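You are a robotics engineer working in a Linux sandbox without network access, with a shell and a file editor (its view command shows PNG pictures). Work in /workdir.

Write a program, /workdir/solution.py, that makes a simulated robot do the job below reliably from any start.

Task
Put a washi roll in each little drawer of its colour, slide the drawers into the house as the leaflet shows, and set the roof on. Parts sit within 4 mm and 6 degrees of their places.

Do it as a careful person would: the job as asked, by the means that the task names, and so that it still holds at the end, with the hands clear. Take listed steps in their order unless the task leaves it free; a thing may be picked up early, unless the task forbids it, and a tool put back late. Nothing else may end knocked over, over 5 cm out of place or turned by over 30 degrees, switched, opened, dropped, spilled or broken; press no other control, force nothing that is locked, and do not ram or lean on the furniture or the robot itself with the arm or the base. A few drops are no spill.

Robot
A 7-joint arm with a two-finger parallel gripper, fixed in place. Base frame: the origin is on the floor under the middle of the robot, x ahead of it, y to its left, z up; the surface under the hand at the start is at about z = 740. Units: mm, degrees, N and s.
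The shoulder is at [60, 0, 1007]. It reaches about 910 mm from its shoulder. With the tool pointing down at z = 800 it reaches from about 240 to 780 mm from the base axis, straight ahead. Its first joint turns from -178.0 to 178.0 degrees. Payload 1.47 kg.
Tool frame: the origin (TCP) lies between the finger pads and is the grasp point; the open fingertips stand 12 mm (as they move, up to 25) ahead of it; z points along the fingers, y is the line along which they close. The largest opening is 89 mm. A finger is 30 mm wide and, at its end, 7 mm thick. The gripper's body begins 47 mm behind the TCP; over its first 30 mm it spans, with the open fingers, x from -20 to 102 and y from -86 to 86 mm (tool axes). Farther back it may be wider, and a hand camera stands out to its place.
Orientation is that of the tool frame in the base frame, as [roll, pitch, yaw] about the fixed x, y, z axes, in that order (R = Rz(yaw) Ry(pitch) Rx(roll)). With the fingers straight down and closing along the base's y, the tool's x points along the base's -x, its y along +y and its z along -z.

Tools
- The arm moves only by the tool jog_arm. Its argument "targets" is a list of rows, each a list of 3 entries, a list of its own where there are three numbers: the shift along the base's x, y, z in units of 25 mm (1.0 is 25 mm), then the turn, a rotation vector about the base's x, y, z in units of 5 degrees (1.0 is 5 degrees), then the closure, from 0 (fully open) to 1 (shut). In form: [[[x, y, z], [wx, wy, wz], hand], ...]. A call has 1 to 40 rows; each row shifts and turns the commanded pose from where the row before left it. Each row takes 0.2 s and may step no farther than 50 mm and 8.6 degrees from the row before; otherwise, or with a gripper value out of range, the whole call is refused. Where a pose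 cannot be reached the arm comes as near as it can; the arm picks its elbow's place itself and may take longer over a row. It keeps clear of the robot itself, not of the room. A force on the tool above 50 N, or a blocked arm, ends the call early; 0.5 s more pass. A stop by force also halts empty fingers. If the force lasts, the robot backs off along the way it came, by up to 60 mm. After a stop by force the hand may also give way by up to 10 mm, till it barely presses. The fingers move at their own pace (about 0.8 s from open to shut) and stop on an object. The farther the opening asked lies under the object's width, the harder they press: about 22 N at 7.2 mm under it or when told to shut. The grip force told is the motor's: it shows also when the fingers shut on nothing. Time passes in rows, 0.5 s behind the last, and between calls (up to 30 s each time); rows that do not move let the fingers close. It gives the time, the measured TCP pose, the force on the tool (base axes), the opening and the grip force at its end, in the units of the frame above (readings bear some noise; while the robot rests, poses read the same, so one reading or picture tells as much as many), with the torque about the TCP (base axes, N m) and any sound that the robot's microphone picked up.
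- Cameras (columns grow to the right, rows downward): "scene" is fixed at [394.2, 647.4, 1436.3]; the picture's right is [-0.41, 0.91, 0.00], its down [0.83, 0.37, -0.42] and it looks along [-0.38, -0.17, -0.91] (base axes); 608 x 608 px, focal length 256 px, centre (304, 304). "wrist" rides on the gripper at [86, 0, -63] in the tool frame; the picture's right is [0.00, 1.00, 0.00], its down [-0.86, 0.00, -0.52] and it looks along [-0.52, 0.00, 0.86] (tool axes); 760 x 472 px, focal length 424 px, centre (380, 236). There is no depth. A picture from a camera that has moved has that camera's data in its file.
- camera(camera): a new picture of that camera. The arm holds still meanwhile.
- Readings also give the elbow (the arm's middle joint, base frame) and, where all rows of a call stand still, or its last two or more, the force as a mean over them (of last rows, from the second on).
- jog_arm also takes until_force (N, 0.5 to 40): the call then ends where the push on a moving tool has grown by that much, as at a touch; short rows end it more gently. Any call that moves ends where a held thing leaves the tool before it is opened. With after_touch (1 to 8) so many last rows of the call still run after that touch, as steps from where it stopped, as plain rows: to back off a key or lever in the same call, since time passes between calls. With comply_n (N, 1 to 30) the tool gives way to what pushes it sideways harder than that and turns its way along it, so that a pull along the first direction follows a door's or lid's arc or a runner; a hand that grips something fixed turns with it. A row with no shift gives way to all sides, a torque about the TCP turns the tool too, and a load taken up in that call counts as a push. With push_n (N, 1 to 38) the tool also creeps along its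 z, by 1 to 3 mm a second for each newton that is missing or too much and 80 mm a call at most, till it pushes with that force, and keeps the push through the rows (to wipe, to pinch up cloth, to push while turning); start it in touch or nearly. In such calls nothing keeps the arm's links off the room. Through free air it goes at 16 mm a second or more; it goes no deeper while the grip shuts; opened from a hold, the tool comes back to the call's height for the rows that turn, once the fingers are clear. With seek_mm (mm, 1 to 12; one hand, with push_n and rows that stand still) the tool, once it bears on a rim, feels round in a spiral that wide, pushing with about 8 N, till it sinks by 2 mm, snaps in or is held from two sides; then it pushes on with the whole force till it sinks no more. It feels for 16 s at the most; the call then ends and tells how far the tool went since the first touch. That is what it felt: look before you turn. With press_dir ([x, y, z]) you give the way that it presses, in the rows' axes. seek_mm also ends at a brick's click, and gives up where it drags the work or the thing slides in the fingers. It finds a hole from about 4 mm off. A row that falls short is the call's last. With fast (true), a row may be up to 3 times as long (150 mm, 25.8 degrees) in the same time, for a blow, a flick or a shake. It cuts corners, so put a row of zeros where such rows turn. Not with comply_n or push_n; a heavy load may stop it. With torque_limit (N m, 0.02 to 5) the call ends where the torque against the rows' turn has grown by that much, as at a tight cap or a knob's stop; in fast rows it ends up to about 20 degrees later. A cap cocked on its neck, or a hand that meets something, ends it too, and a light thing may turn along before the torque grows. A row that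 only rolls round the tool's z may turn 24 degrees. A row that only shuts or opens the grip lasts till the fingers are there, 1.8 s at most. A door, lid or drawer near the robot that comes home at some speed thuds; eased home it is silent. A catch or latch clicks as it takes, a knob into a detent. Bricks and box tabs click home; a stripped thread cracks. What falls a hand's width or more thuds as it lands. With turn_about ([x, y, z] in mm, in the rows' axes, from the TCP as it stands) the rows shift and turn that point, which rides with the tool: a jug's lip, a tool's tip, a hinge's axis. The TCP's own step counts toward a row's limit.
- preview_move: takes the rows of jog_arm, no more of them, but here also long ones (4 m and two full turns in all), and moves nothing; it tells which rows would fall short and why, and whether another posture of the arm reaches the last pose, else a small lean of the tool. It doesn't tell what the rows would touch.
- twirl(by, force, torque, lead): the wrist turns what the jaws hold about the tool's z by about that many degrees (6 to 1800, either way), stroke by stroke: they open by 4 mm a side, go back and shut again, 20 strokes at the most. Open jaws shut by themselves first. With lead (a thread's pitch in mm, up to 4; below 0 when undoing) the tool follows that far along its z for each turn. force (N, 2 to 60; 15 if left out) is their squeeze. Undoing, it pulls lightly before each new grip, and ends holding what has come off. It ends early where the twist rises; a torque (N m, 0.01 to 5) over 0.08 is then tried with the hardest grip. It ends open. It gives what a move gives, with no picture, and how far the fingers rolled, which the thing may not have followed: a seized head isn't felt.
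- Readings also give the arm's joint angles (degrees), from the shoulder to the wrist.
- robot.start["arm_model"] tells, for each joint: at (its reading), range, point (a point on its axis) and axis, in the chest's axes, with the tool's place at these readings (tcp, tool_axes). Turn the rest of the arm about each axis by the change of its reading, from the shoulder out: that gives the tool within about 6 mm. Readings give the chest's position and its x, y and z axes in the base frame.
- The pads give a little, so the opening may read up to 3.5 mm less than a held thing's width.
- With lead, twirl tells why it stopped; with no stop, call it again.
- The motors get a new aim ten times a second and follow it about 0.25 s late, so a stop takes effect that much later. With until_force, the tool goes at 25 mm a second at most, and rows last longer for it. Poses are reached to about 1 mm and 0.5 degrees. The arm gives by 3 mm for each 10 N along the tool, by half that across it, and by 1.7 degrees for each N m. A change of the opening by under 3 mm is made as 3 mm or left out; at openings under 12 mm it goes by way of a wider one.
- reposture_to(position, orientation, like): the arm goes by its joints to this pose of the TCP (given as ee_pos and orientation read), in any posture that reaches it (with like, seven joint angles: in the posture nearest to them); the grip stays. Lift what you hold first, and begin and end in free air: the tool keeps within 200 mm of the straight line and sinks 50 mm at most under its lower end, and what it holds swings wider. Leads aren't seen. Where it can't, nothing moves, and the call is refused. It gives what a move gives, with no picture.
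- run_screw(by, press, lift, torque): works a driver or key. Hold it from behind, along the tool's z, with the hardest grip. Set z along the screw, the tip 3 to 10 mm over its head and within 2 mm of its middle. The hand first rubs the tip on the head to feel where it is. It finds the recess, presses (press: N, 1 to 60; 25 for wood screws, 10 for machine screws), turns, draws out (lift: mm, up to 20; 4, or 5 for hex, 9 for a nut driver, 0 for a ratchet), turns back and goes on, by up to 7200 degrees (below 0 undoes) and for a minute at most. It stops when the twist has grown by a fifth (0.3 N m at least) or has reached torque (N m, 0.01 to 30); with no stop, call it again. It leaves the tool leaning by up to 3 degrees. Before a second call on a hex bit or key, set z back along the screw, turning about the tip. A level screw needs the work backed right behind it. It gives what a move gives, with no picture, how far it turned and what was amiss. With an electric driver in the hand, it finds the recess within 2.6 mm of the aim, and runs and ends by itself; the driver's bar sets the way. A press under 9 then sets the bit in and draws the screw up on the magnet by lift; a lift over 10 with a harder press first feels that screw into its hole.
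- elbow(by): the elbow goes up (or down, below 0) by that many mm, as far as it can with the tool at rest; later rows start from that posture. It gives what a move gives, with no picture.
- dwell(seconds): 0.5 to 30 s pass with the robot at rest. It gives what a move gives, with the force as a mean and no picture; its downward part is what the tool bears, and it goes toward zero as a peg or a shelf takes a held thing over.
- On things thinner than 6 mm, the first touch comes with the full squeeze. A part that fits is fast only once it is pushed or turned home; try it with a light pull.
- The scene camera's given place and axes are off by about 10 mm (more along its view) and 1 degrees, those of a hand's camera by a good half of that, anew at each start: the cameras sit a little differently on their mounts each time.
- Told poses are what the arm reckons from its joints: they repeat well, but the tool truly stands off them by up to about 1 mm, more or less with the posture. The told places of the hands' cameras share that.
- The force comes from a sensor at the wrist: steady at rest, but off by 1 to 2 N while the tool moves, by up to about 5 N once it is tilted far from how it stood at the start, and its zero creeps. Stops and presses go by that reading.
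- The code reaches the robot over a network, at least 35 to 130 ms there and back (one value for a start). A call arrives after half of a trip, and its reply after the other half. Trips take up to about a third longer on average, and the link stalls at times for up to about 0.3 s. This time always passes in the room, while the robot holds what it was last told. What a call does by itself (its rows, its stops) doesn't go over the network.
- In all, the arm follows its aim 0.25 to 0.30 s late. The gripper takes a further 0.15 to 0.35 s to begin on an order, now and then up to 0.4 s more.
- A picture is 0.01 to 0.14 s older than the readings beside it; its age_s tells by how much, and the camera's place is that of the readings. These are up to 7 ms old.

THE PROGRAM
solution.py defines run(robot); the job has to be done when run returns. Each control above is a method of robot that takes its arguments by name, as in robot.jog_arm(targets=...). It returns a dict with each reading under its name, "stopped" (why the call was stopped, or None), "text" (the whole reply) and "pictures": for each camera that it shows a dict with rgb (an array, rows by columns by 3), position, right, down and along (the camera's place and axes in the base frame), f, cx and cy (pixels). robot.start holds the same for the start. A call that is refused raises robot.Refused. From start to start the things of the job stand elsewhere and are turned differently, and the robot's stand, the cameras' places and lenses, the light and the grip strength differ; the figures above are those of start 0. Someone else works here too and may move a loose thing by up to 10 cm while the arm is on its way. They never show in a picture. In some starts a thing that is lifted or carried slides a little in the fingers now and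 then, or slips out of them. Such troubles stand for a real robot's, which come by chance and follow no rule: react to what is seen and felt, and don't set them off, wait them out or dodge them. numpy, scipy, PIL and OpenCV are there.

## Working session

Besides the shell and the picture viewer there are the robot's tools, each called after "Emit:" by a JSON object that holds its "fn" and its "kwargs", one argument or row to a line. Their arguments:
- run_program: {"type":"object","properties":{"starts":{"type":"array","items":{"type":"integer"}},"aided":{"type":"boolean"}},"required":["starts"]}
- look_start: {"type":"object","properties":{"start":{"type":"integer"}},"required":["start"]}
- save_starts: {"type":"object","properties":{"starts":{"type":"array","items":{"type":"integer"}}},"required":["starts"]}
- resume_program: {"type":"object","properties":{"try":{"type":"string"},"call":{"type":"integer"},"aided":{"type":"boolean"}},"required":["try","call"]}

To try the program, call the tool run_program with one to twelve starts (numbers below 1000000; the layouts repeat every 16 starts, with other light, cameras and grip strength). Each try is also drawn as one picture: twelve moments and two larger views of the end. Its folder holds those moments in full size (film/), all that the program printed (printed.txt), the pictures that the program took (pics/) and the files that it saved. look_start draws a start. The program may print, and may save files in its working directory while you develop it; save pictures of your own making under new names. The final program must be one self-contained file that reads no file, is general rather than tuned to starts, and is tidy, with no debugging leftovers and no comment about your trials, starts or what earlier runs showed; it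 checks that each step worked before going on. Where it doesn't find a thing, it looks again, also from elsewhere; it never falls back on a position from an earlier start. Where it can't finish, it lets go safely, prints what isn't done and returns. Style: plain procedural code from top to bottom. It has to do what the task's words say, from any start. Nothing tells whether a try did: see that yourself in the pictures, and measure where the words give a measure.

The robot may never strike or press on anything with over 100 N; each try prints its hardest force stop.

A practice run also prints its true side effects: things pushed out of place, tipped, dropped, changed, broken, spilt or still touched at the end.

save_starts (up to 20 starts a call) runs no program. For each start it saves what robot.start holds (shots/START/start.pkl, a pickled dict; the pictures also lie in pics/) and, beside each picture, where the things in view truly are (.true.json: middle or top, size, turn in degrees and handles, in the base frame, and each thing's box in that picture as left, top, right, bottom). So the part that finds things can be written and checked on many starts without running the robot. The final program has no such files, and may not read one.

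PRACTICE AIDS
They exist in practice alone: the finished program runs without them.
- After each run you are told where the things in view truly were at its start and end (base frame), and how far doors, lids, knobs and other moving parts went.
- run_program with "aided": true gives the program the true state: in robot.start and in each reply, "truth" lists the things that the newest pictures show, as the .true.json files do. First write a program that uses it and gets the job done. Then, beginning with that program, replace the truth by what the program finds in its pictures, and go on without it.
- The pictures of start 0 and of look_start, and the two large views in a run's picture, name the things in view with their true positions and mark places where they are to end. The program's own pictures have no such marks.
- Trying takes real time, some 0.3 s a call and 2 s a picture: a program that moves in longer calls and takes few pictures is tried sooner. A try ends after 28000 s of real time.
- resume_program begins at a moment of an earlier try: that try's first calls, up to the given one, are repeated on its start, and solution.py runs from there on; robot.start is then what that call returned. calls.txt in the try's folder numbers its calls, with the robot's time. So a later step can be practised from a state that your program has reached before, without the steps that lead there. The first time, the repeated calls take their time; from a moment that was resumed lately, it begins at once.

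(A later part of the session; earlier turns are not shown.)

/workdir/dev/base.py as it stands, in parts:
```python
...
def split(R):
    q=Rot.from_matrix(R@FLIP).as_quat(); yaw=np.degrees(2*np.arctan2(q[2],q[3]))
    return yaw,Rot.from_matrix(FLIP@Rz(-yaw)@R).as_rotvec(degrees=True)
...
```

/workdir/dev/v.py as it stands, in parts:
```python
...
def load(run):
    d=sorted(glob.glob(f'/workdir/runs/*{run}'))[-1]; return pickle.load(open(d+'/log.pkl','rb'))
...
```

```bash
cd /workdir/dev; cat > chk.py <<'EOF'
import numpy as np
D="""144 176 607 -27|t173 601 815 -27|y173 601 765 -27|p173 601 790 -27|y213 580 815 -27|p132 620 815 -26|t213 581 790 -27|p213 580 765 -27|t132 620 765 -26|y133 621 790 -27|r175 607 856 153
145 151 565 -44|t146 560 815 -44|y146 560 765 -44|p146 560 790 -44|y178 529 815 -45|p114 591 815 -44|t178 529 790 -44|p178 529 765 -44|t113 591 765 -44|y114 592 790 -44|r150 565 856 -44
146 167 503 -112|t161 506 815 -112|y143 464 815 -112|p160 506 790 -112|y161 506 765 -112|p178 547 815 -112|t144 464 790 -112|p144 464 765 -112|t178 548 765 -112|y178 548 790 -112|r166 503 856 68
147 116 574 -76|t120 529 790 -76|y121 529 815 -76|p109 573 790 -77|y109 572 765 -76|p99 616 815 -76|t109 572 815 -76|p121 529 765 -76|t99 616 765 -77|y99 616 790 -76|r116 574 856 -76
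148 468 -227 36|t509 -205 790 36|y473 -233 765 36|p508 -206 765 36|y509 -206 815 36|p436 -259 815 36|t473 -232 815 36|p472 -233 790 36|t436 -259 765 36|y436 -259 790 36|r468 -227 856 -144
149 427 -245 73|t446 -204 790 73|y446 -204 815 73|p446 -204 765 73|y419 -289 790 73|p420 -290 815 73|t419 -290 765 73|p433 -247 790 73|t433 -247 815 73|y433 -247 765 73|r427 -245 856 73
150 171 451 -123|t141 416 790 -123|y164 454 765 -123|p140 416 765 -123|y140 417 815 -124|p190 492 815 -123|t190 492 765 -123|p165 454 790 -124|t165 454 815 -124|y189 492 790 -123|r170 450 856 -123
151 160 559 -139|t155 564 815 -140|y155 565 765 -140|p121 534 765 -140|y190 594 790 -139|p189 594 815 -139|t121 534 790 -140|p155 565 790 -140|t189 594 765 -139|y121 534 815 -139|r160 559 856 -140
152 206 478 123|t211 482 815 123|y212 482 765 123|p186 520 765 123|y186 520 815 123|p236 444 815 124|t236 444 765 123|p211 482 790 123|t186 519 790 123|y236 445 790 123|r205 479 856 -57
153 136 576 -5|t180 565 790 -5|y135 569 765 -6|p135 569 790 -6|y181 565 815 -6|p91 573 815 -5|t90 572 765 -5|p180 564 765 -5|t135 568 815 -5|y91 573 790 -5|r136 577 856 175
154 185 506 -148|t181 512 815 -148|y180 512 765 -148|p142 489 765 -148|y143 488 815 -148|p219 536 815 -148|t219 536 765 -148|p180 513 790 -148|t143 489 790 -149|y219 536 790 -148|r184 507 856 32
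155 435 -90 -13|t433 -97 815 -13|y433 -96 765 -13|p433 -96 790 -13|y477 -107 815 -13|p389 -86 815 -13|t390 -86 765 -13|p477 -108 765 -14|t477 -107 790 -14|y389 -86 790 -13|r436 -90 856 -13"""
for line in D.split('\n'):
    h,*parts=line.split('|'); n,x,y,a=map(int,h.split()); c,s=np.cos(np.radians(a)),np.sin(np.radians(a)); ok=True; worst=0; wa=0; seen=set()
    for p in parts:
        X,Y,Z,A=map(int,p[1:].split()); u,v=c*(X-x)+s*(Y-y),-s*(X-x)+c*(Y-y)
        if p[0]=='r': roof=np.linalg.norm([u,v,Z-856]),abs((A-a+90)%180-90); continue
        col,row=round(u/45.2)+1,round((Z-765)/25.2); seen.add((row,col)); ok&=("typ","ypt","pty")[row][col]==p[0]
        worst=max(worst,np.hypot(u-(col-1)*45.2,v+6.2)); wa=max(wa,abs(A-a))
    print(n,'pattern',ok and len(seen)==9,'worst drawer %.1f mm %d deg'%(worst,wa),'roof %.1f mm %d deg'%roof)
EOF
python chk.py; ls ../runs/044_start150/pics | head -4; cat > door.py <<'EOF'
import glob, json, cv2, numpy as np, re
rows=[]
for d in sorted(glob.glob('/workdir/runs/044_start*')):
    C=[l.split() for l in open(d+'/calls.txt')]; pics=sorted(glob.glob(d+'/pics/*_wrist.png')); cams=[i for i,c in enumerate(C) if c[-1]=='camera']; pics=pics[-len(cams):]
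    # the door picture is the one followed by the run of short jogs and then a picture, with no preview between
    got=[]
    for k in range(len(cams)-2):
        a=[c[-1] for c in C[cams[k]+1:cams[k+1]]]; b=[c[-1] for c in C[cams[k+1]+1:cams[k+2]]]
        if len(a)>=3 and set(a)=={'jog_arm'} and b==['jog_arm']:
            im=cv2.imread(pics[k]); j=json.load(open(pics[k][:-4]+'.json'))
            if 830<j['position'][2]<935: got.append(cv2.resize(im[292:472,270:490],(110,90),interpolation=cv2.INTER_AREA))
    print(d[-3:],len(got),end='; ')
    got=(got+[np.zeros((90,110,3),np.uint8)]*12)[:12]; r=np.hstack(got); cv2.putText(r,d[-3:],(2,14),0,0.5,(255,255,255),2); rows.append(r)
cv2.imwrite('t.png',np.vstack(rows))
EOF
python door.py
```

```text
144 pattern True worst drawer 2.2 mm 1 deg roof 1.0 mm 0 deg
145 pattern True worst drawer 1.5 mm 1 deg roof 1.0 mm 0 deg
146 pattern True worst drawer 1.4 mm 0 deg roof 1.0 mm 0 deg
147 pattern True worst drawer 1.1 mm 1 deg roof 0.0 mm 0 deg
148 pattern True worst drawer 1.7 mm 0 deg roof 0.0 mm 0 deg
149 pattern True worst drawer 1.3 mm 0 deg roof 0.0 mm 0 deg
150 pattern True worst drawer 1.8 mm 1 deg roof 1.4 mm 0 deg
151 pattern True worst drawer 1.6 mm 1 deg roof 0.0 mm 1 deg
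152 pattern True worst drawer 1.5 mm 1 deg roof 1.4 mm 0 deg
153 pattern True worst drawer 1.9 mm 1 deg roof 1.0 mm 0 deg
154 pattern True worst drawer 2.4 mm 1 deg roof 1.4 mm 0 deg
155 pattern True worst drawer 1.9 mm 1 deg roof 1.0 mm 0 deg
000_scene.json
000_scene.png
000_wrist.json
000_wrist.png
144 5; 145 6; 146 4; 147 6; 148 7; 149 6; 150 5; 151 7; 152 7; 153 5; 154 7; 155 5; 
```

View /workdir/dev/t.png

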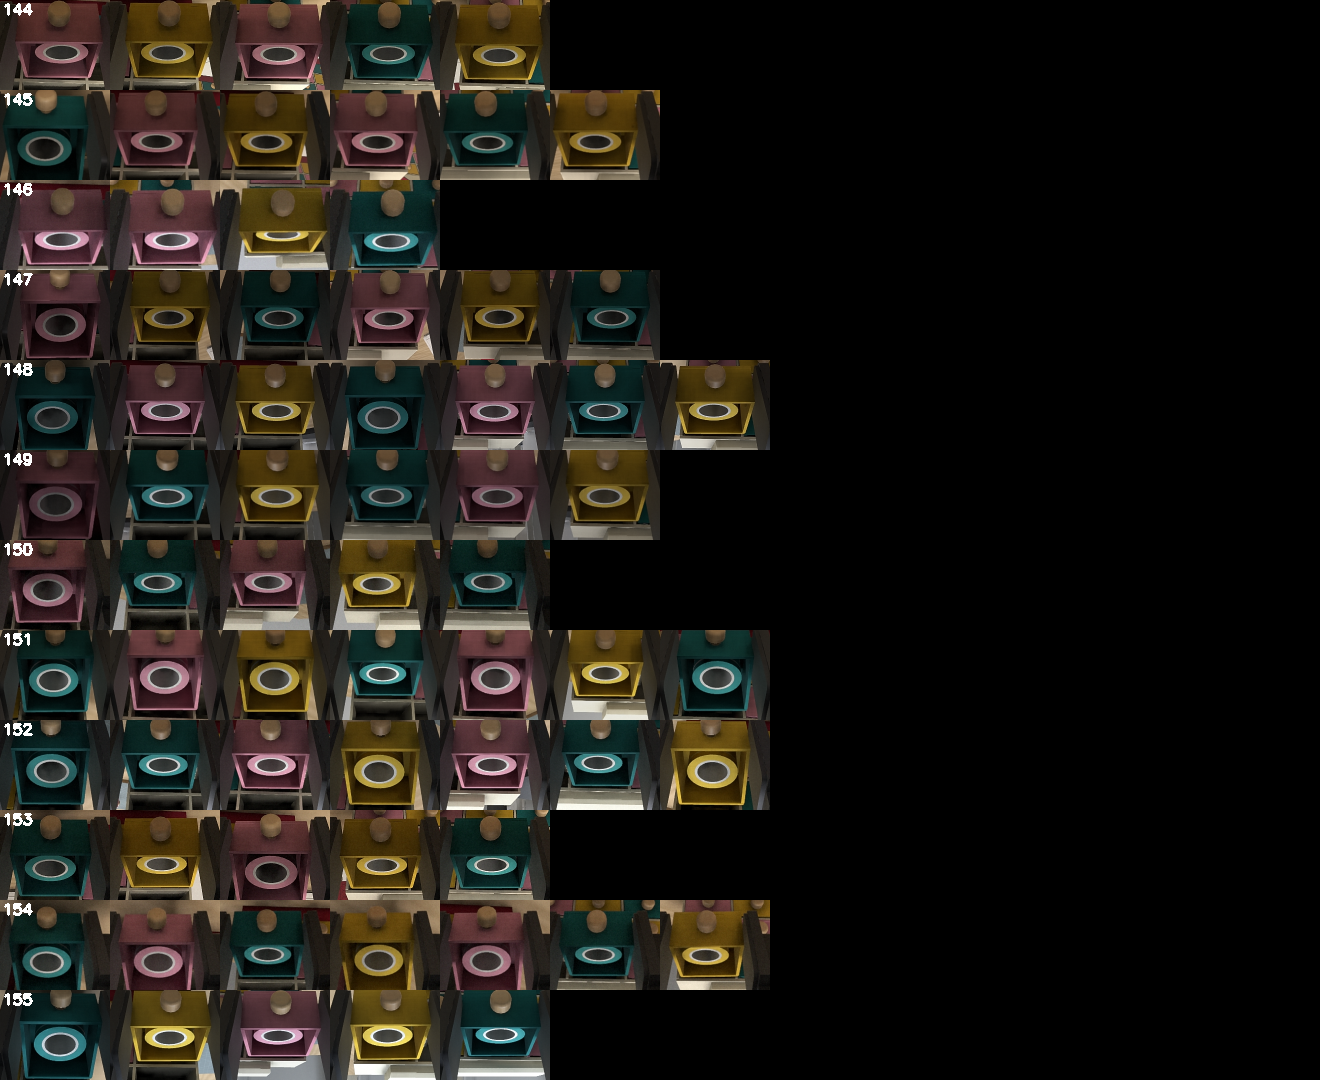

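```bash
cd /workdir && ls && wc -l solution.py && md5sum solution.py && cat dev/door.py && cat dev/chk.py
```

```text
dev
pics
runs
shots
solution.py
start0
1684 solution.py
0a698c8954ca3b5de44a85e7a79776d9  solution.py
import glob, json, cv2, numpy as np, re
rows=[]
for d in sorted(glob.glob('/workdir/runs/044_start*')):
    C=[l.split() for l in open(d+'/calls.txt')]; pics=sorted(glob.glob(d+'/pics/*_wrist.png')); cams=[i for i,c in enumerate(C) if c[-1]=='camera']; pics=pics[-len(cams):]
    # the door picture is the one followed by the run of short jogs and then a picture, with no preview between
    got=[]
    for k in range(len(cams)-2):
        a=[c[-1] for c in C[cams[k]+1:cams[k+1]]]; b=[c[-1] for c in C[cams[k+1]+1:cams[k+2]]]
        if len(a)>=3 and set(a)=={'jog_arm'} and b==['jog_arm']:
            im=cv2.imread(pics[k]); j=json.load(open(pics[k][:-4]+'.json'))
            if 830<j['position'][2]<935: got.append(cv2.resize(im[292:472,270:490],(110,90),interpolation=cv2.INTER_AREA))
    print(d[-3:],len(got),end='; ')
    got=(got+[np.zeros((90,110,3),np.uint8)]*12)[:12]; r=np.hstack(got); cv2.putText(r,d[-3:],(2,14),0,0.5,(255,255,255),2); rows.append(r)
cv2.imwrite('t.png',np.vstack(rows))
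import numpy as np
D="""144 176 607 -27|t173 601 815 -27|y173 601 765 -27|p173 601 790 -27|y213 580 815 -27|p132 620 815 -26|t213 581 790 -27|p213 580 765 -27|t132 620 765 -26|y133 621 790 -27|r175 607 856 153
145 151 565 -44|t146 560 815 -44|y146 560 765 -44|p146 560 790 -44|y178 529 815 -45|p114 591 815 -44|t178 529 790 -44|p178 529 765 -44|t113 591 765 -44|y114 592 790 -44|r150 565 856 -44
146 167 503 -112|t161 506 815 -112|y143 464 815 -112|p160 506 790 -112|y161 506 765 -112|p178 547 815 -112|t144 464 790 -112|p144 464 765 -112|t178 548 765 -112|y178 548 790 -112|r166 503 856 68
147 116 574 -76|t120 529 790 -76|y121 529 815 -76|p109 573 790 -77|y109 572 765 -76|p99 616 815 -76|t109 572 815 -76|p121 529 765 -76|t99 616 765 -77|y99 616 790 -76|r116 574 856 -76
148 468 -227 36|t509 -205 790 36|y473 -233 765 36|p508 -206 765 36|y509 -206 815 36|p436 -259 815 36|t473 -232 815 36|p472 -233 790 36|t436 -259 765 36|y436 -259 790 36|r468 -227 856 -144
149 427 -245 73|t446 -204 790 73|y446 -204 815 73|p446 -204 765 73|y419 -289 790 73|p420 -290 815 73|t419 -290 765 73|p433 -247 790 73|t433 -247 815 73|y433 -247 765 73|r427 -245 856 73
150 171 451 -123|t141 416 790 -123|y164 454 765 -123|p140 416 765 -123|y140 417 815 -124|p190 492 815 -123|t190 492 765 -123|p165 454 790 -124|t165 454 815 -124|y189 492 790 -123|r170 450 856 -123
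151 160 559 -139|t155 564 815 -140|y155 565 765 -140|p121 534 765 -140|y190 594 790 -139|p189 594 815 -139|t121 534 790 -140|p155 565 790 -140|t189 594 765 -139|y121 534 815 -139|r160 559 856 -140
152 206 478 123|t211 482 815 123|y212 482 765 123|p186 520 765 123|y186 520 815 123|p236 444 815 124|t236 444 765 123|p211 482 790 123|t186 519 790 123|y236 445 790 123|r205 479 856 -57
153 136 576 -5|t180 565 790 -5|y135 569 765 -6|p135 569 790 -6|y181 565 815 -6|p91 573 815 -5|t90 572 765 -5|p180 564 765 -5|t135 568 815 -5|y91 573 790 -5|r136 577 856 175
154 185 506 -148|t181 512 815 -148|y180 512 765 -148|p142 489 765 -148|y143 488 815 -148|p219 536 815 -148|t219 536 765 -148|p180 513 790 -148|t143 489 790 -149|y219 536 790 -148|r184 507 856 32
155 435 -90 -13|t433 -97 815 -13|y433 -96 765 -13|p433 -96 790 -13|y477 -107 815 -13|p389 -86 815 -13|t390 -86 765 -13|p477 -108 765 -14|t477 -107 790 -14|y389 -86 790 -13|r436 -90 856 -13"""
for line in D.split('\n'):
    h,*parts=line.split('|'); n,x,y,a=map(int,h.split()); c,s=np.cos(np.radians(a)),np.sin(np.radians(a)); ok=True; worst=0; wa=0; seen=set()
    for p in parts:
        X,Y,Z,A=map(int,p[1:].split()); u,v=c*(X-x)+s*(Y-y),-s*(X-x)+c*(Y-y)
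        if p[0]=='r': roof=np.linalg.norm([u,v,Z-856]),abs((A-a+90)%180-90); continue
        col,row=round(u/45.2)+1,round((Z-765)/25.2); seen.add((row,col)); ok&=("typ","ypt","pty")[row][col]==p[0]
        worst=max(worst,np.hypot(u-(col-1)*45.2,v+6.2)); wa=max(wa,abs(A-a))
    print(n,'pattern',ok and len(seen)==9,'worst drawer %.1f mm %d deg'%(worst,wa),'roof %.1f mm %d deg'%roof)
```

Emit:
{"fn": "run_program", "kwargs": {
  "starts": [156,157,158,159]
}}

```text
start 156: the program ran to its end; ended at 1809 s after 1293 calls; force stops 0; side effects: none; picture: runs/045_start156/film.png
truly, at the start (base frame, mm): drawer house middle [198.0, 451.0, 789.0], turned 48.0 degrees; teal matchbox tray middle [-262.0, 290.0, 756.0], turned 10.0 degrees; teal washi roll middle [555.0, 497.0, 753.0], turned 92.0 degrees; yellow matchbox tray middle [-112.0, 306.0, 757.0], turned 45.0 degrees; yellow washi roll middle [328.0, 609.0, 752.0], turned 150.0 degrees; pink matchbox tray middle [-125.0, 543.0, 757.0], turned 1.0 degrees; pink washi roll middle [323.0, 464.0, 753.0], turned 78.0 degrees; yellow matchbox tray middle [-290.0, 384.0, 756.0], turned -11.0 degrees; yellow washi roll middle [314.0, 533.0, 753.0], turned -88.0 degrees; pink matchbox tray middle [-205.0, 543.0, 757.0], turned 1.0 degrees; pink washi roll middle [513.0, 303.0, 752.0], turned 84.0 degrees; teal matchbox tray middle [-20.0, 548.0, 757.0], turned 68.0 degrees; teal washi roll middle [529.0, 396.0, 753.0], turned 105.0 degrees; pink matchbox tray middle [-124.0, 448.0, 757.0], turned 1.0 degrees; pink washi roll middle [454.0, 334.0, 753.0], turned -95.0 degrees; teal matchbox tray middle [2.0, 352.0, 756.0], turned -3.0 degrees
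truly, at the end (base frame, mm): drawer house middle [190.0, 456.0, 789.0], turned 48.0 degrees; teal matchbox tray middle [195.0, 452.0, 815.0], turned 49.0 degrees; yellow matchbox tray middle [230.0, 481.0, 815.0], turned 48.0 degrees; pink matchbox tray middle [196.0, 450.0, 790.0], turned 48.0 degrees; yellow matchbox tray middle [166.0, 417.0, 790.0], turned 49.0 degrees; yellow washi roll middle [227.0, 484.0, 814.0], turned -16.0 degrees; pink matchbox tray middle [165.0, 418.0, 815.0], turned 48.0 degrees; teal matchbox tray middle [225.0, 485.0, 790.0], turned 48.0 degrees; pink matchbox tray middle [225.0, 485.0, 765.0], turned 48.0 degrees; teal matchbox tray middle [166.0, 418.0, 765.0], turned 48.0 degrees; yellow matchbox tray middle [196.0, 451.0, 765.0], turned 48.0 degrees; card roof middle [457.0, 605.0, 772.0], turned -141.0 degrees; drawer house parts board middle [441.0, 457.0, 743.0], turned 2.0 degrees; drawer house leaflet middle [148.0, 751.0, 873.0], turned -2.0 degrees
Trouble: the yellow roll isn't where it was.
Trouble: the yellow drawer can't be taken as it lies.
Trouble: the yellow drawer doesn't go home.
Trouble: the yellow drawer doesn't go home.
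Trouble: the yellow drawer doesn't go home.
Trouble: the yellow drawer doesn't go home.
Trouble: the yellow drawer doesn't go home.
Trouble: the yellow drawer doesn't go home.
Trouble: the yellow drawer doesn't go home.
Trouble: the yellow drawer doesn't go home.
Trouble: the yellow drawer doesn't go home.
Trouble: the yellow drawer doesn't go home.
Trouble: the yellow drawer doesn't go home.
Trouble: the yellow drawer doesn't go home.
Trouble: the yellow drawer doesn't go home.
Trouble: the yellow drawer doesn't go home.
Trouble: the yellow drawer doesn't go home.
Trouble: the yellow drawer doesn't go home.
Trouble: the yellow drawer doesn't go home.
Trouble: the yellow drawer doesn't go home.
Trouble: the yellow drawer doesn't go home.
Not done: 0 drawers lack their rolls, 1 aren't in the house, and the roof isn't on.

start 157: the program ran to its end; ended at 1313 s after 713 calls; force stops 0; side effects: none; picture: runs/045_start157/film.png
truly, at the start (base frame, mm): drawer house middle [186.0, 488.0, 789.0], turned 59.0 degrees; teal matchbox tray middle [-211.0, 408.0, 756.0], turned -21.0 degrees; teal washi roll middle [405.0, 503.0, 753.0], turned 105.0 degrees; yellow matchbox tray middle [-32.0, 315.0, 757.0], turned 48.0 degrees; yellow washi roll middle [566.0, 289.0, 751.0], turned -150.0 degrees; pink matchbox tray middle [-50.0, 551.0, 757.0], turned 3.0 degrees; pink washi roll middle [403.0, 291.0, 751.0], turned 153.0 degrees; yellow matchbox tray middle [-130.0, 356.0, 757.0], turned -172.0 degrees; yellow washi roll middle [342.0, 406.0, 753.0], turned -60.0 degrees; pink matchbox tray middle [-130.0, 547.0, 757.0], turned 3.0 degrees; pink washi roll middle [585.0, 375.0, 753.0], turned -61.0 degrees; teal matchbox tray middle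 [28.0, 521.0, 757.0], turned -55.0 degrees; teal washi roll middle [346.0, 341.0, 753.0], turned 161.0 degrees; pink matchbox tray middle [-45.0, 457.0, 757.0], turned 3.0 degrees; pink washi roll middle [609.0, 448.0, 753.0], turned -106.0 degrees; teal matchbox tray middle [30.0, 406.0, 757.0], turned -97.0 degrees
truly, at the end (base frame, mm): drawer house middle [162.0, 507.0, 789.0], turned 59.0 degrees; teal matchbox tray middle [168.0, 504.0, 815.0], turned 59.0 degrees; yellow matchbox tray middle [169.0, 504.0, 765.0], turned 59.0 degrees; pink matchbox tray middle [168.0, 504.0, 790.0], turned 59.0 degrees; yellow matchbox tray middle [144.0, 465.0, 790.0], turned 59.0 degrees; pink matchbox tray middle [144.0, 465.0, 815.0], turned 59.0 degrees; teal matchbox tray middle [191.0, 542.0, 790.0], turned 59.0 degrees; pink matchbox tray middle [192.0, 542.0, 765.0], turned 59.0 degrees; teal matchbox tray middle [144.0, 465.0, 765.0], turned 59.0 degrees; yellow matchbox tray middle [191.0, 543.0, 815.0], turned 59.0 degrees; card roof middle [162.0, 507.0, 856.0], turned 59.0 degrees; drawer house parts board middle [465.0, 449.0, 743.0], turned -1.0 degrees; drawer house leaflet middle [229.0, 794.0, 873.0], turned 8.0 degrees; drawer house parts board middle [-65.0, 456.0, 743.0], turned 3.0 degrees
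Trouble: the roll met something above its drawer.
Trouble: the roll met something above its drawer.
Trouble: the teal drawer isn't where it was.
Done: the drawers are filled and in the house, and the roof is on.

start 158: the program ran to its end; ended at 1100 s after 630 calls; force stops 0; side effects: none; picture: runs/045_start158/film.png
truly, at the start (base frame, mm): drawer house middle [200.0, 473.0, 789.0], turned 168.0 degrees; teal matchbox tray middle [-240.0, 325.0, 757.0], turned -27.0 degrees; teal washi roll middle [578.0, 319.0, 753.0], turned 30.0 degrees; yellow matchbox tray middle [-39.0, 510.0, 757.0], turned -173.0 degrees; yellow washi roll middle [478.0, 288.0, 751.0], turned 178.0 degrees; pink matchbox tray middle [-120.0, 543.0, 757.0], turned 0.0 degrees; pink washi roll middle [505.0, 573.0, 753.0], turned -45.0 degrees; yellow matchbox tray middle [-150.0, 315.0, 757.0], turned -160.0 degrees; yellow washi roll middle [354.0, 423.0, 753.0], turned -33.0 degrees; pink matchbox tray middle [-210.0, 543.0, 757.0], turned 132.0 degrees; pink washi roll middle [362.0, 345.0, 753.0], turned 78.0 degrees; teal matchbox tray middle [-17.0, 600.0, 757.0], turned -70.0 degrees; teal washi roll middle [583.0, 430.0, 753.0], turned -116.0 degrees; pink matchbox tray middle [-99.0, 437.0, 757.0], turned -177.0 degrees; pink washi roll middle [559.0, 497.0, 753.0], turned 154.0 degrees; teal matchbox tray middle [-39.0, 314.0, 757.0], turned 13.0 degrees
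truly, at the end (base frame, mm): drawer house middle [199.0, 468.0, 789.0], turned 171.0 degrees; teal matchbox tray middle [200.0, 475.0, 815.0], turned 171.0 degrees; yellow matchbox tray middle [200.0, 475.0, 765.0], turned 171.0 degrees; pink matchbox tray middle [200.0, 476.0, 790.0], turned 171.0 degrees; yellow matchbox tray middle [244.0, 468.0, 790.0], turned 171.0 degrees; pink matchbox tray middle [245.0, 467.0, 815.0], turned 171.0 degrees; teal matchbox tray middle [245.0, 467.0, 765.0], turned 171.0 degrees; pink matchbox tray middle [155.0, 481.0, 765.0], turned 171.0 degrees; teal matchbox tray middle [156.0, 482.0, 790.0], turned 171.0 degrees; yellow matchbox tray middle [155.0, 481.0, 815.0], turned 171.0 degrees; card roof middle [199.0, 467.0, 856.0], turned 171.0 degrees; drawer house leaflet middle [171.0, 774.0, 873.0], turned -4.0 degrees; drawer house parts board middle [456.0, 446.0, 743.0], turned -1.0 degrees; drawer house parts board middle [-140.0, 448.0, 743.0], turned 0.0 degrees
Done: the drawers are filled and in the house, and the roof is on.

start 159: the program ran to its end; ended at 1035 s after 628 calls; force stops 0; side effects: none; picture: runs/045_start159/film.png
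truly, at the start (base frame, mm): drawer house middle [434.0, 486.0, 789.0], turned 178.0 degrees; teal matchbox tray middle [84.0, 542.0, 756.0], turned 29.0 degrees; teal washi roll middle [731.0, 110.0, 753.0], turned -34.0 degrees; yellow matchbox tray middle [289.0, 520.0, 757.0], turned -140.0 degrees; yellow washi roll middle [630.0, 48.0, 753.0], turned 31.0 degrees; pink matchbox tray middle [298.0, 681.0, 757.0], turned -45.0 degrees; pink washi roll middle [710.0, 177.0, 753.0], turned -48.0 degrees; yellow matchbox tray middle [82.0, 677.0, 757.0], turned -133.0 degrees; yellow washi roll middle [522.0, 182.0, 753.0], turned -119.0 degrees; pink matchbox tray middle [241.0, 737.0, 757.0], turned -45.0 degrees; pink washi roll middle [640.0, 363.0, 753.0], turned -145.0 degrees; teal matchbox tray middle [376.0, 633.0, 757.0], turned 177.0 degrees; teal washi roll middle [534.0, 319.0, 751.0], turned 124.0 degrees; pink matchbox tray middle [231.0, 613.0, 757.0], turned -45.0 degrees; pink washi roll middle [579.0, 279.0, 753.0], turned 123.0 degrees; teal matchbox tray middle [198.0, 490.0, 757.0], turned 116.0 degrees
truly, at the end (base frame, mm): drawer house middle [411.0, 445.0, 789.0], turned -163.0 degrees; teal matchbox tray middle [409.0, 451.0, 815.0], turned -163.0 degrees; yellow matchbox tray middle [409.0, 451.0, 765.0], turned -163.0 degrees; pink matchbox tray middle [409.0, 451.0, 790.0], turned -163.0 degrees; yellow matchbox tray middle [365.0, 438.0, 815.0], turned -163.0 degrees; pink matchbox tray middle [452.0, 464.0, 815.0], turned -163.0 degrees; teal matchbox tray middle [366.0, 438.0, 790.0], turned -163.0 degrees; pink matchbox tray middle [366.0, 437.0, 765.0], turned -163.0 degrees; teal matchbox tray middle [451.0, 466.0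, 765.0], turned -162.0 degrees; teal washi roll middle [452.0, 461.0, 763.0], turned 35.0 degrees; yellow matchbox tray middle [452.0, 465.0, 790.0], turned -163.0 degrees; card roof middle [410.0, 444.0, 856.0], turned 17.0 degrees; drawer house parts board middle [217.0, 628.0, 743.0], turned -45.0 degrees; drawer house leaflet middle [618.0, 672.0, 873.0], turned -48.0 degrees
truly, parts that move: carton front wall turns from 90 (shut) to 0 (open) degrees: 0 at the start, 0 to 0 on the way, 0 at the end
Done: the drawers are filled and in the house, and the roof is on.
```

View /workdir/runs/045_start156/film.png

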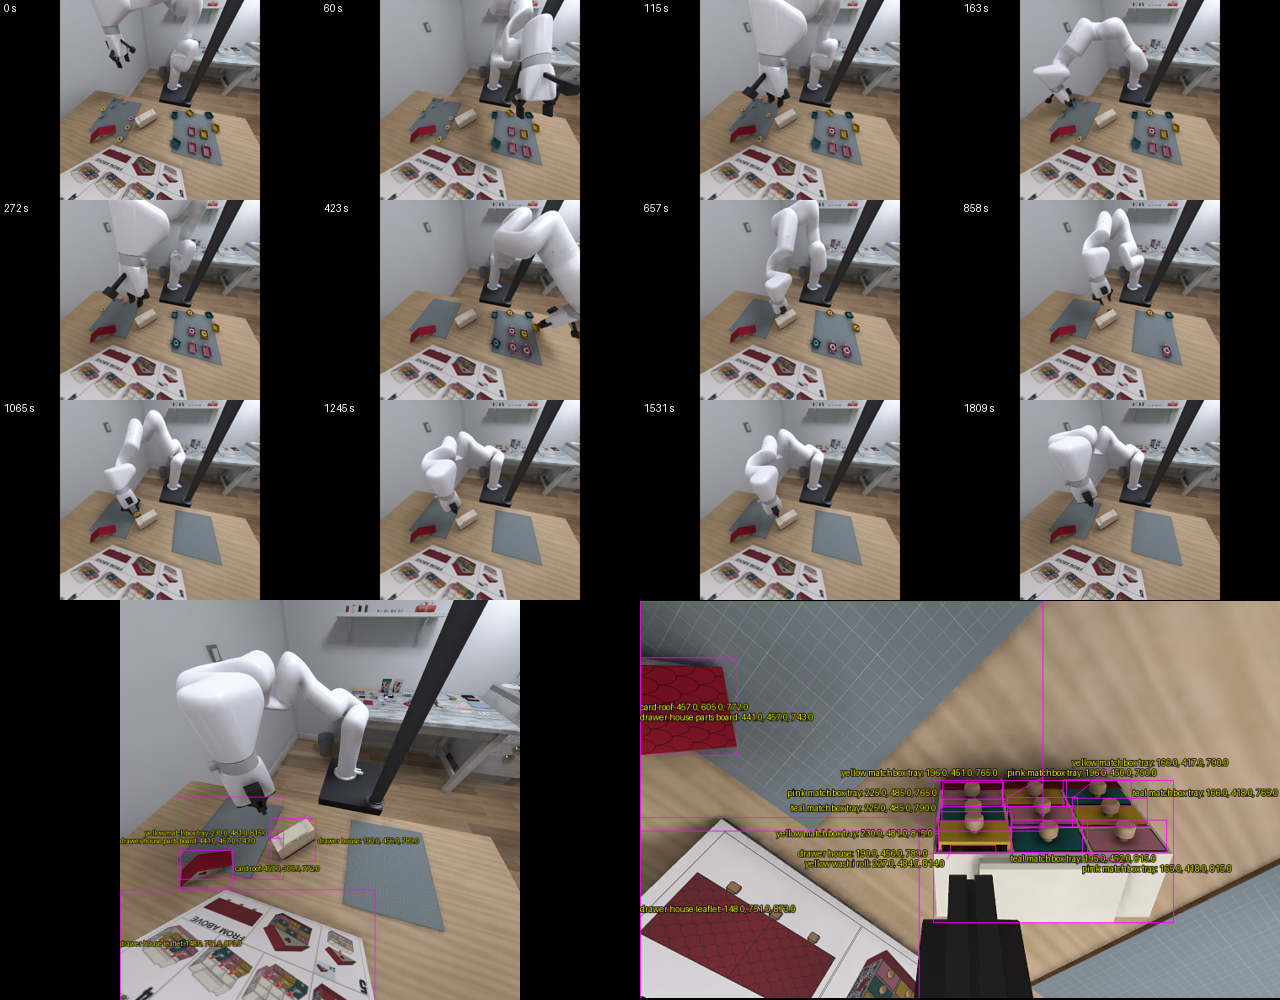

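```bash
cd /workdir && ls runs/045_start156 && ls runs/045_start156/pics | grep png | wc -l && cat runs/045_start156/printed.txt | head -40 && wc -l dev/p*_*.py && cat dev/build.sh && grep -n "^def " solution.py
```

```text
calls.txt
film
film.png
pics
printed.txt
solution.py
229
Trouble: the yellow roll isn't where it was.
Trouble: the yellow drawer can't be taken as it lies.
Trouble: the yellow drawer doesn't go home.
Trouble: the yellow drawer doesn't go home.
Trouble: the yellow drawer doesn't go home.
Trouble: the yellow drawer doesn't go home.
Trouble: the yellow drawer doesn't go home.
Trouble: the yellow drawer doesn't go home.
Trouble: the yellow drawer doesn't go home.
Trouble: the yellow drawer doesn't go home.
Trouble: the yellow drawer doesn't go home.
Trouble: the yellow drawer doesn't go home.
Trouble: the yellow drawer doesn't go home.
Trouble: the yellow drawer doesn't go home.
Trouble: the yellow drawer doesn't go home.
Trouble: the yellow drawer doesn't go home.
Trouble: the yellow drawer doesn't go home.
Trouble: the yellow drawer doesn't go home.
Trouble: the yellow drawer doesn't go home.
Trouble: the yellow drawer doesn't go home.
Trouble: the yellow drawer doesn't go home.
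Not done: 0 drawers lack their rolls, 1 aren't in the house, and the roof isn't on.
  215 dev/p1_geo.py
  155 dev/p2_fit.py
  262 dev/p3_find.py
  297 dev/p4_move.py
  122 dev/p5_look.py
  207 dev/p6_hand.py
  426 dev/p7_job.py
 1684 total
#!/bin/bash
cd /workdir/dev; cat p[0-9]_*.py > sol.py
if [ "$1" = dbg ]; then cat sol.py $2 dbg.py > ../solution.py; fi
if [ "$1" = final ]; then cp sol.py ../solution.py; fi
python lint.py
28:def shift(x, y=None, z=None):
34:def turn(vector):
40:def turn_of(pose):
44:def raised(pose, height):
48:def at(pose, points):
52:def wrap(angle):
56:def yaw_of(pose):
60:def lean_of(pose):
64:def bearing(point):
69:def radius(point):
73:def polar(r, angle, z):
78:def pointing_down(yaw, pitch=0.0):
98:def edge(a, b, face, other, outline, inner, step):
109:def marking(corners, face, change, step):
115:def prism(corners, height, top, side, step, rim=BRIGHT):
129:def oblong(x, y, z):
133:def circle(r, z):
138:def drawer_edges(colour):
143:def core_edges(colour):
148:def roll_edges(colour):
152:def house_edges():
167:def roof_edges():
179:def leaflet_edges():
185:def box(x0, x1, y0, y1, z0, z1):
208:def middle(thing):
212:def boxes_of(thing, pose=None):
218:def camera_pose(picture):
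225:def make_view(picture, told, mount, fingers):
232:def in_picture(view, uv):
236:def pixels(view, points):
242:def sample(image, uv):
250:def in_sight(view, points, boxes):
264:def facing_edges(view, thing):
274:def match_edges(view, thing, others, reach):
300:def pixel_rates(view, points, across):
307:def pose_rates(frame, points, rates):
313:def robust_step(rates, offsets, blur, strayed, spread, reach):
323:def support(view, thing, others):
331:def fit(view, thing, others, spread, reaches=(7, 5, 3, 2, 1.5)):
346:def fit_mount(views, house, mount):
382:def coloured(view, colour):
396:def share_of(view, colour, points):
401:def boxes_but(things, *left_out):
406:def outline_scores(view, thing, places, yaws, margin):
427:def places_to_try(view, thing, others, step):
443:def best_fit(view, thing, others, spread=None):
461:def search(view, thing, others, spread=None):
484:def knob_contrast(view, pose, others):
494:def face_knob_forward(view, drawer, others):
505:def still_there(view, thing, others):
513:def follow(things):
520:def borne_by(things, bearer):
525:def attach(thing, parent, pose):
529:def lose(thing, things):
534:def missing(things, kind, colour):
539:def colour_at(view, points):
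545:def look_into(view, drawer, things, others):
561:def check_thing(view, thing, things):
579:def seek_missing(view, things, kind, colour):
592:def update_things(view, things):
608:def read_pattern(view, leaflet):
623:def list_things():
650:def tips_ahead(opening):
655:def finger_boxes(opening, shape=FINGER_SEEN):
662:def hand_boxes(opening):
666:def gap(these, those):
678:def room(rig, pose, opening, *left_out):
686:def reach_left(pose):
694:def require(condition, trouble, *awkward):
702:def name_of(thing):
706:def load_of(rig):
710:def gripping(rig):
714:def note(rig, reply):
731:def rows_through(rig, poses):
736:def part_way(start, goal, share):
740:def straight(start, goal, step):
745:def pass_through(rig, poses, **limits):
757:def glide(rig, *goals, step=20, **limits):
763:def set_fingers(rig, opening):
770:def arm_coordinates(pose):
779:def arm_pose(coordinates):
789:def sweep(start, corners, step):
801:def over_table(rig, points, margin):
806:def near_mast(points, limit):
811:def distance_from_above(points, boxes):
821:def free_lane(rig, start, end, margin):
842:def climb(low, height, r):
851:def routes(rig, goal):
874:def head_for(rig, goals, down, patience):
899:def straighten(rig, limit):
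914:def travel(rig, *goals, down=0):
925:def aimed_at(target, yaw, pitch, distance):
932:def take_view(rig):
938:def look(rig):
944:def overview(rig, angles, pitches, r=530):
952:def read_leaflet(rig):
971:def find_house(rig):
981:def calibrate(rig):
1005:def survey(rig, wanted):
1016:def look_at(rig, place, distance):
1024:def look_for(rig, thing):
1032:def find(rig, thing):
1036:def learn_the_table(rig):
1062:def grasp_at(point, yaw, pitch, width, cost=0.0, slide=0.0, askew=0.0):
1086:def awkwardness(rig, tool, opening, *left_out):
1099:def easiest(rig, tools, opening, *left_out):
1105:def with_contents(rig, thing):
1109:def rank_grasps(rig, thing, grasps, serves, *left_out):
1120:def has_moved(thing, pose, by):
1125:def let_go(rig, thing):
1132:def measure_seat(rig, view, thing, others):
1154:def check_hold(rig, thing):
1162:def grip(rig, thing, grasps, serves):
1188:def pick(rig, thing, grasps, serves):
1197:def loose(rig, kind):
1201:def forecourt(rig):
1206:def free_places(rig, thing):
1219:def put_down(rig, thing):
1239:def make_room(rig, wanted, blockers=()):
1261:def drop_poses(rig, drawer, seat):
1269:def nearest_turn(rig, tools):
1273:def fill(rig, drawer, roll):
1296:def empty_drawers(rig):
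1301:def fill_next(rig):
1322:def sill_of(rig, cell):
1327:def entering(depth, clear=0.0, tilt=0.0):
1334:def can_enter(rig, drawer, cell, seat):
1343:def cells_in_reach(rig, pose):
1351:def shift_house(rig):
1377:def measure_house(rig, view):
1390:def house_stands(rig, within):
1401:def approach(rig, drawer, cell):
1420:def depth_in(rig, drawer, cell):
1430:def enter(rig, drawer, cell):
1461:def slide_in(rig, drawer, cell):
1473:def stands_out(rig, cell):
1488:def face_cell(rig, cell, distance):
1502:def push_home(rig, drawer, cell):
1534:def stow_next(rig):
1553:def check_cells(rig):
1564:def roof_poses(rig, seat):
1569:def lower_roof(rig, place):
1585:def set_roof(rig):
1618:def recover(rig):
1628:def take_next_step(rig):
1654:def work(rig):
1671:def run(robot):
```

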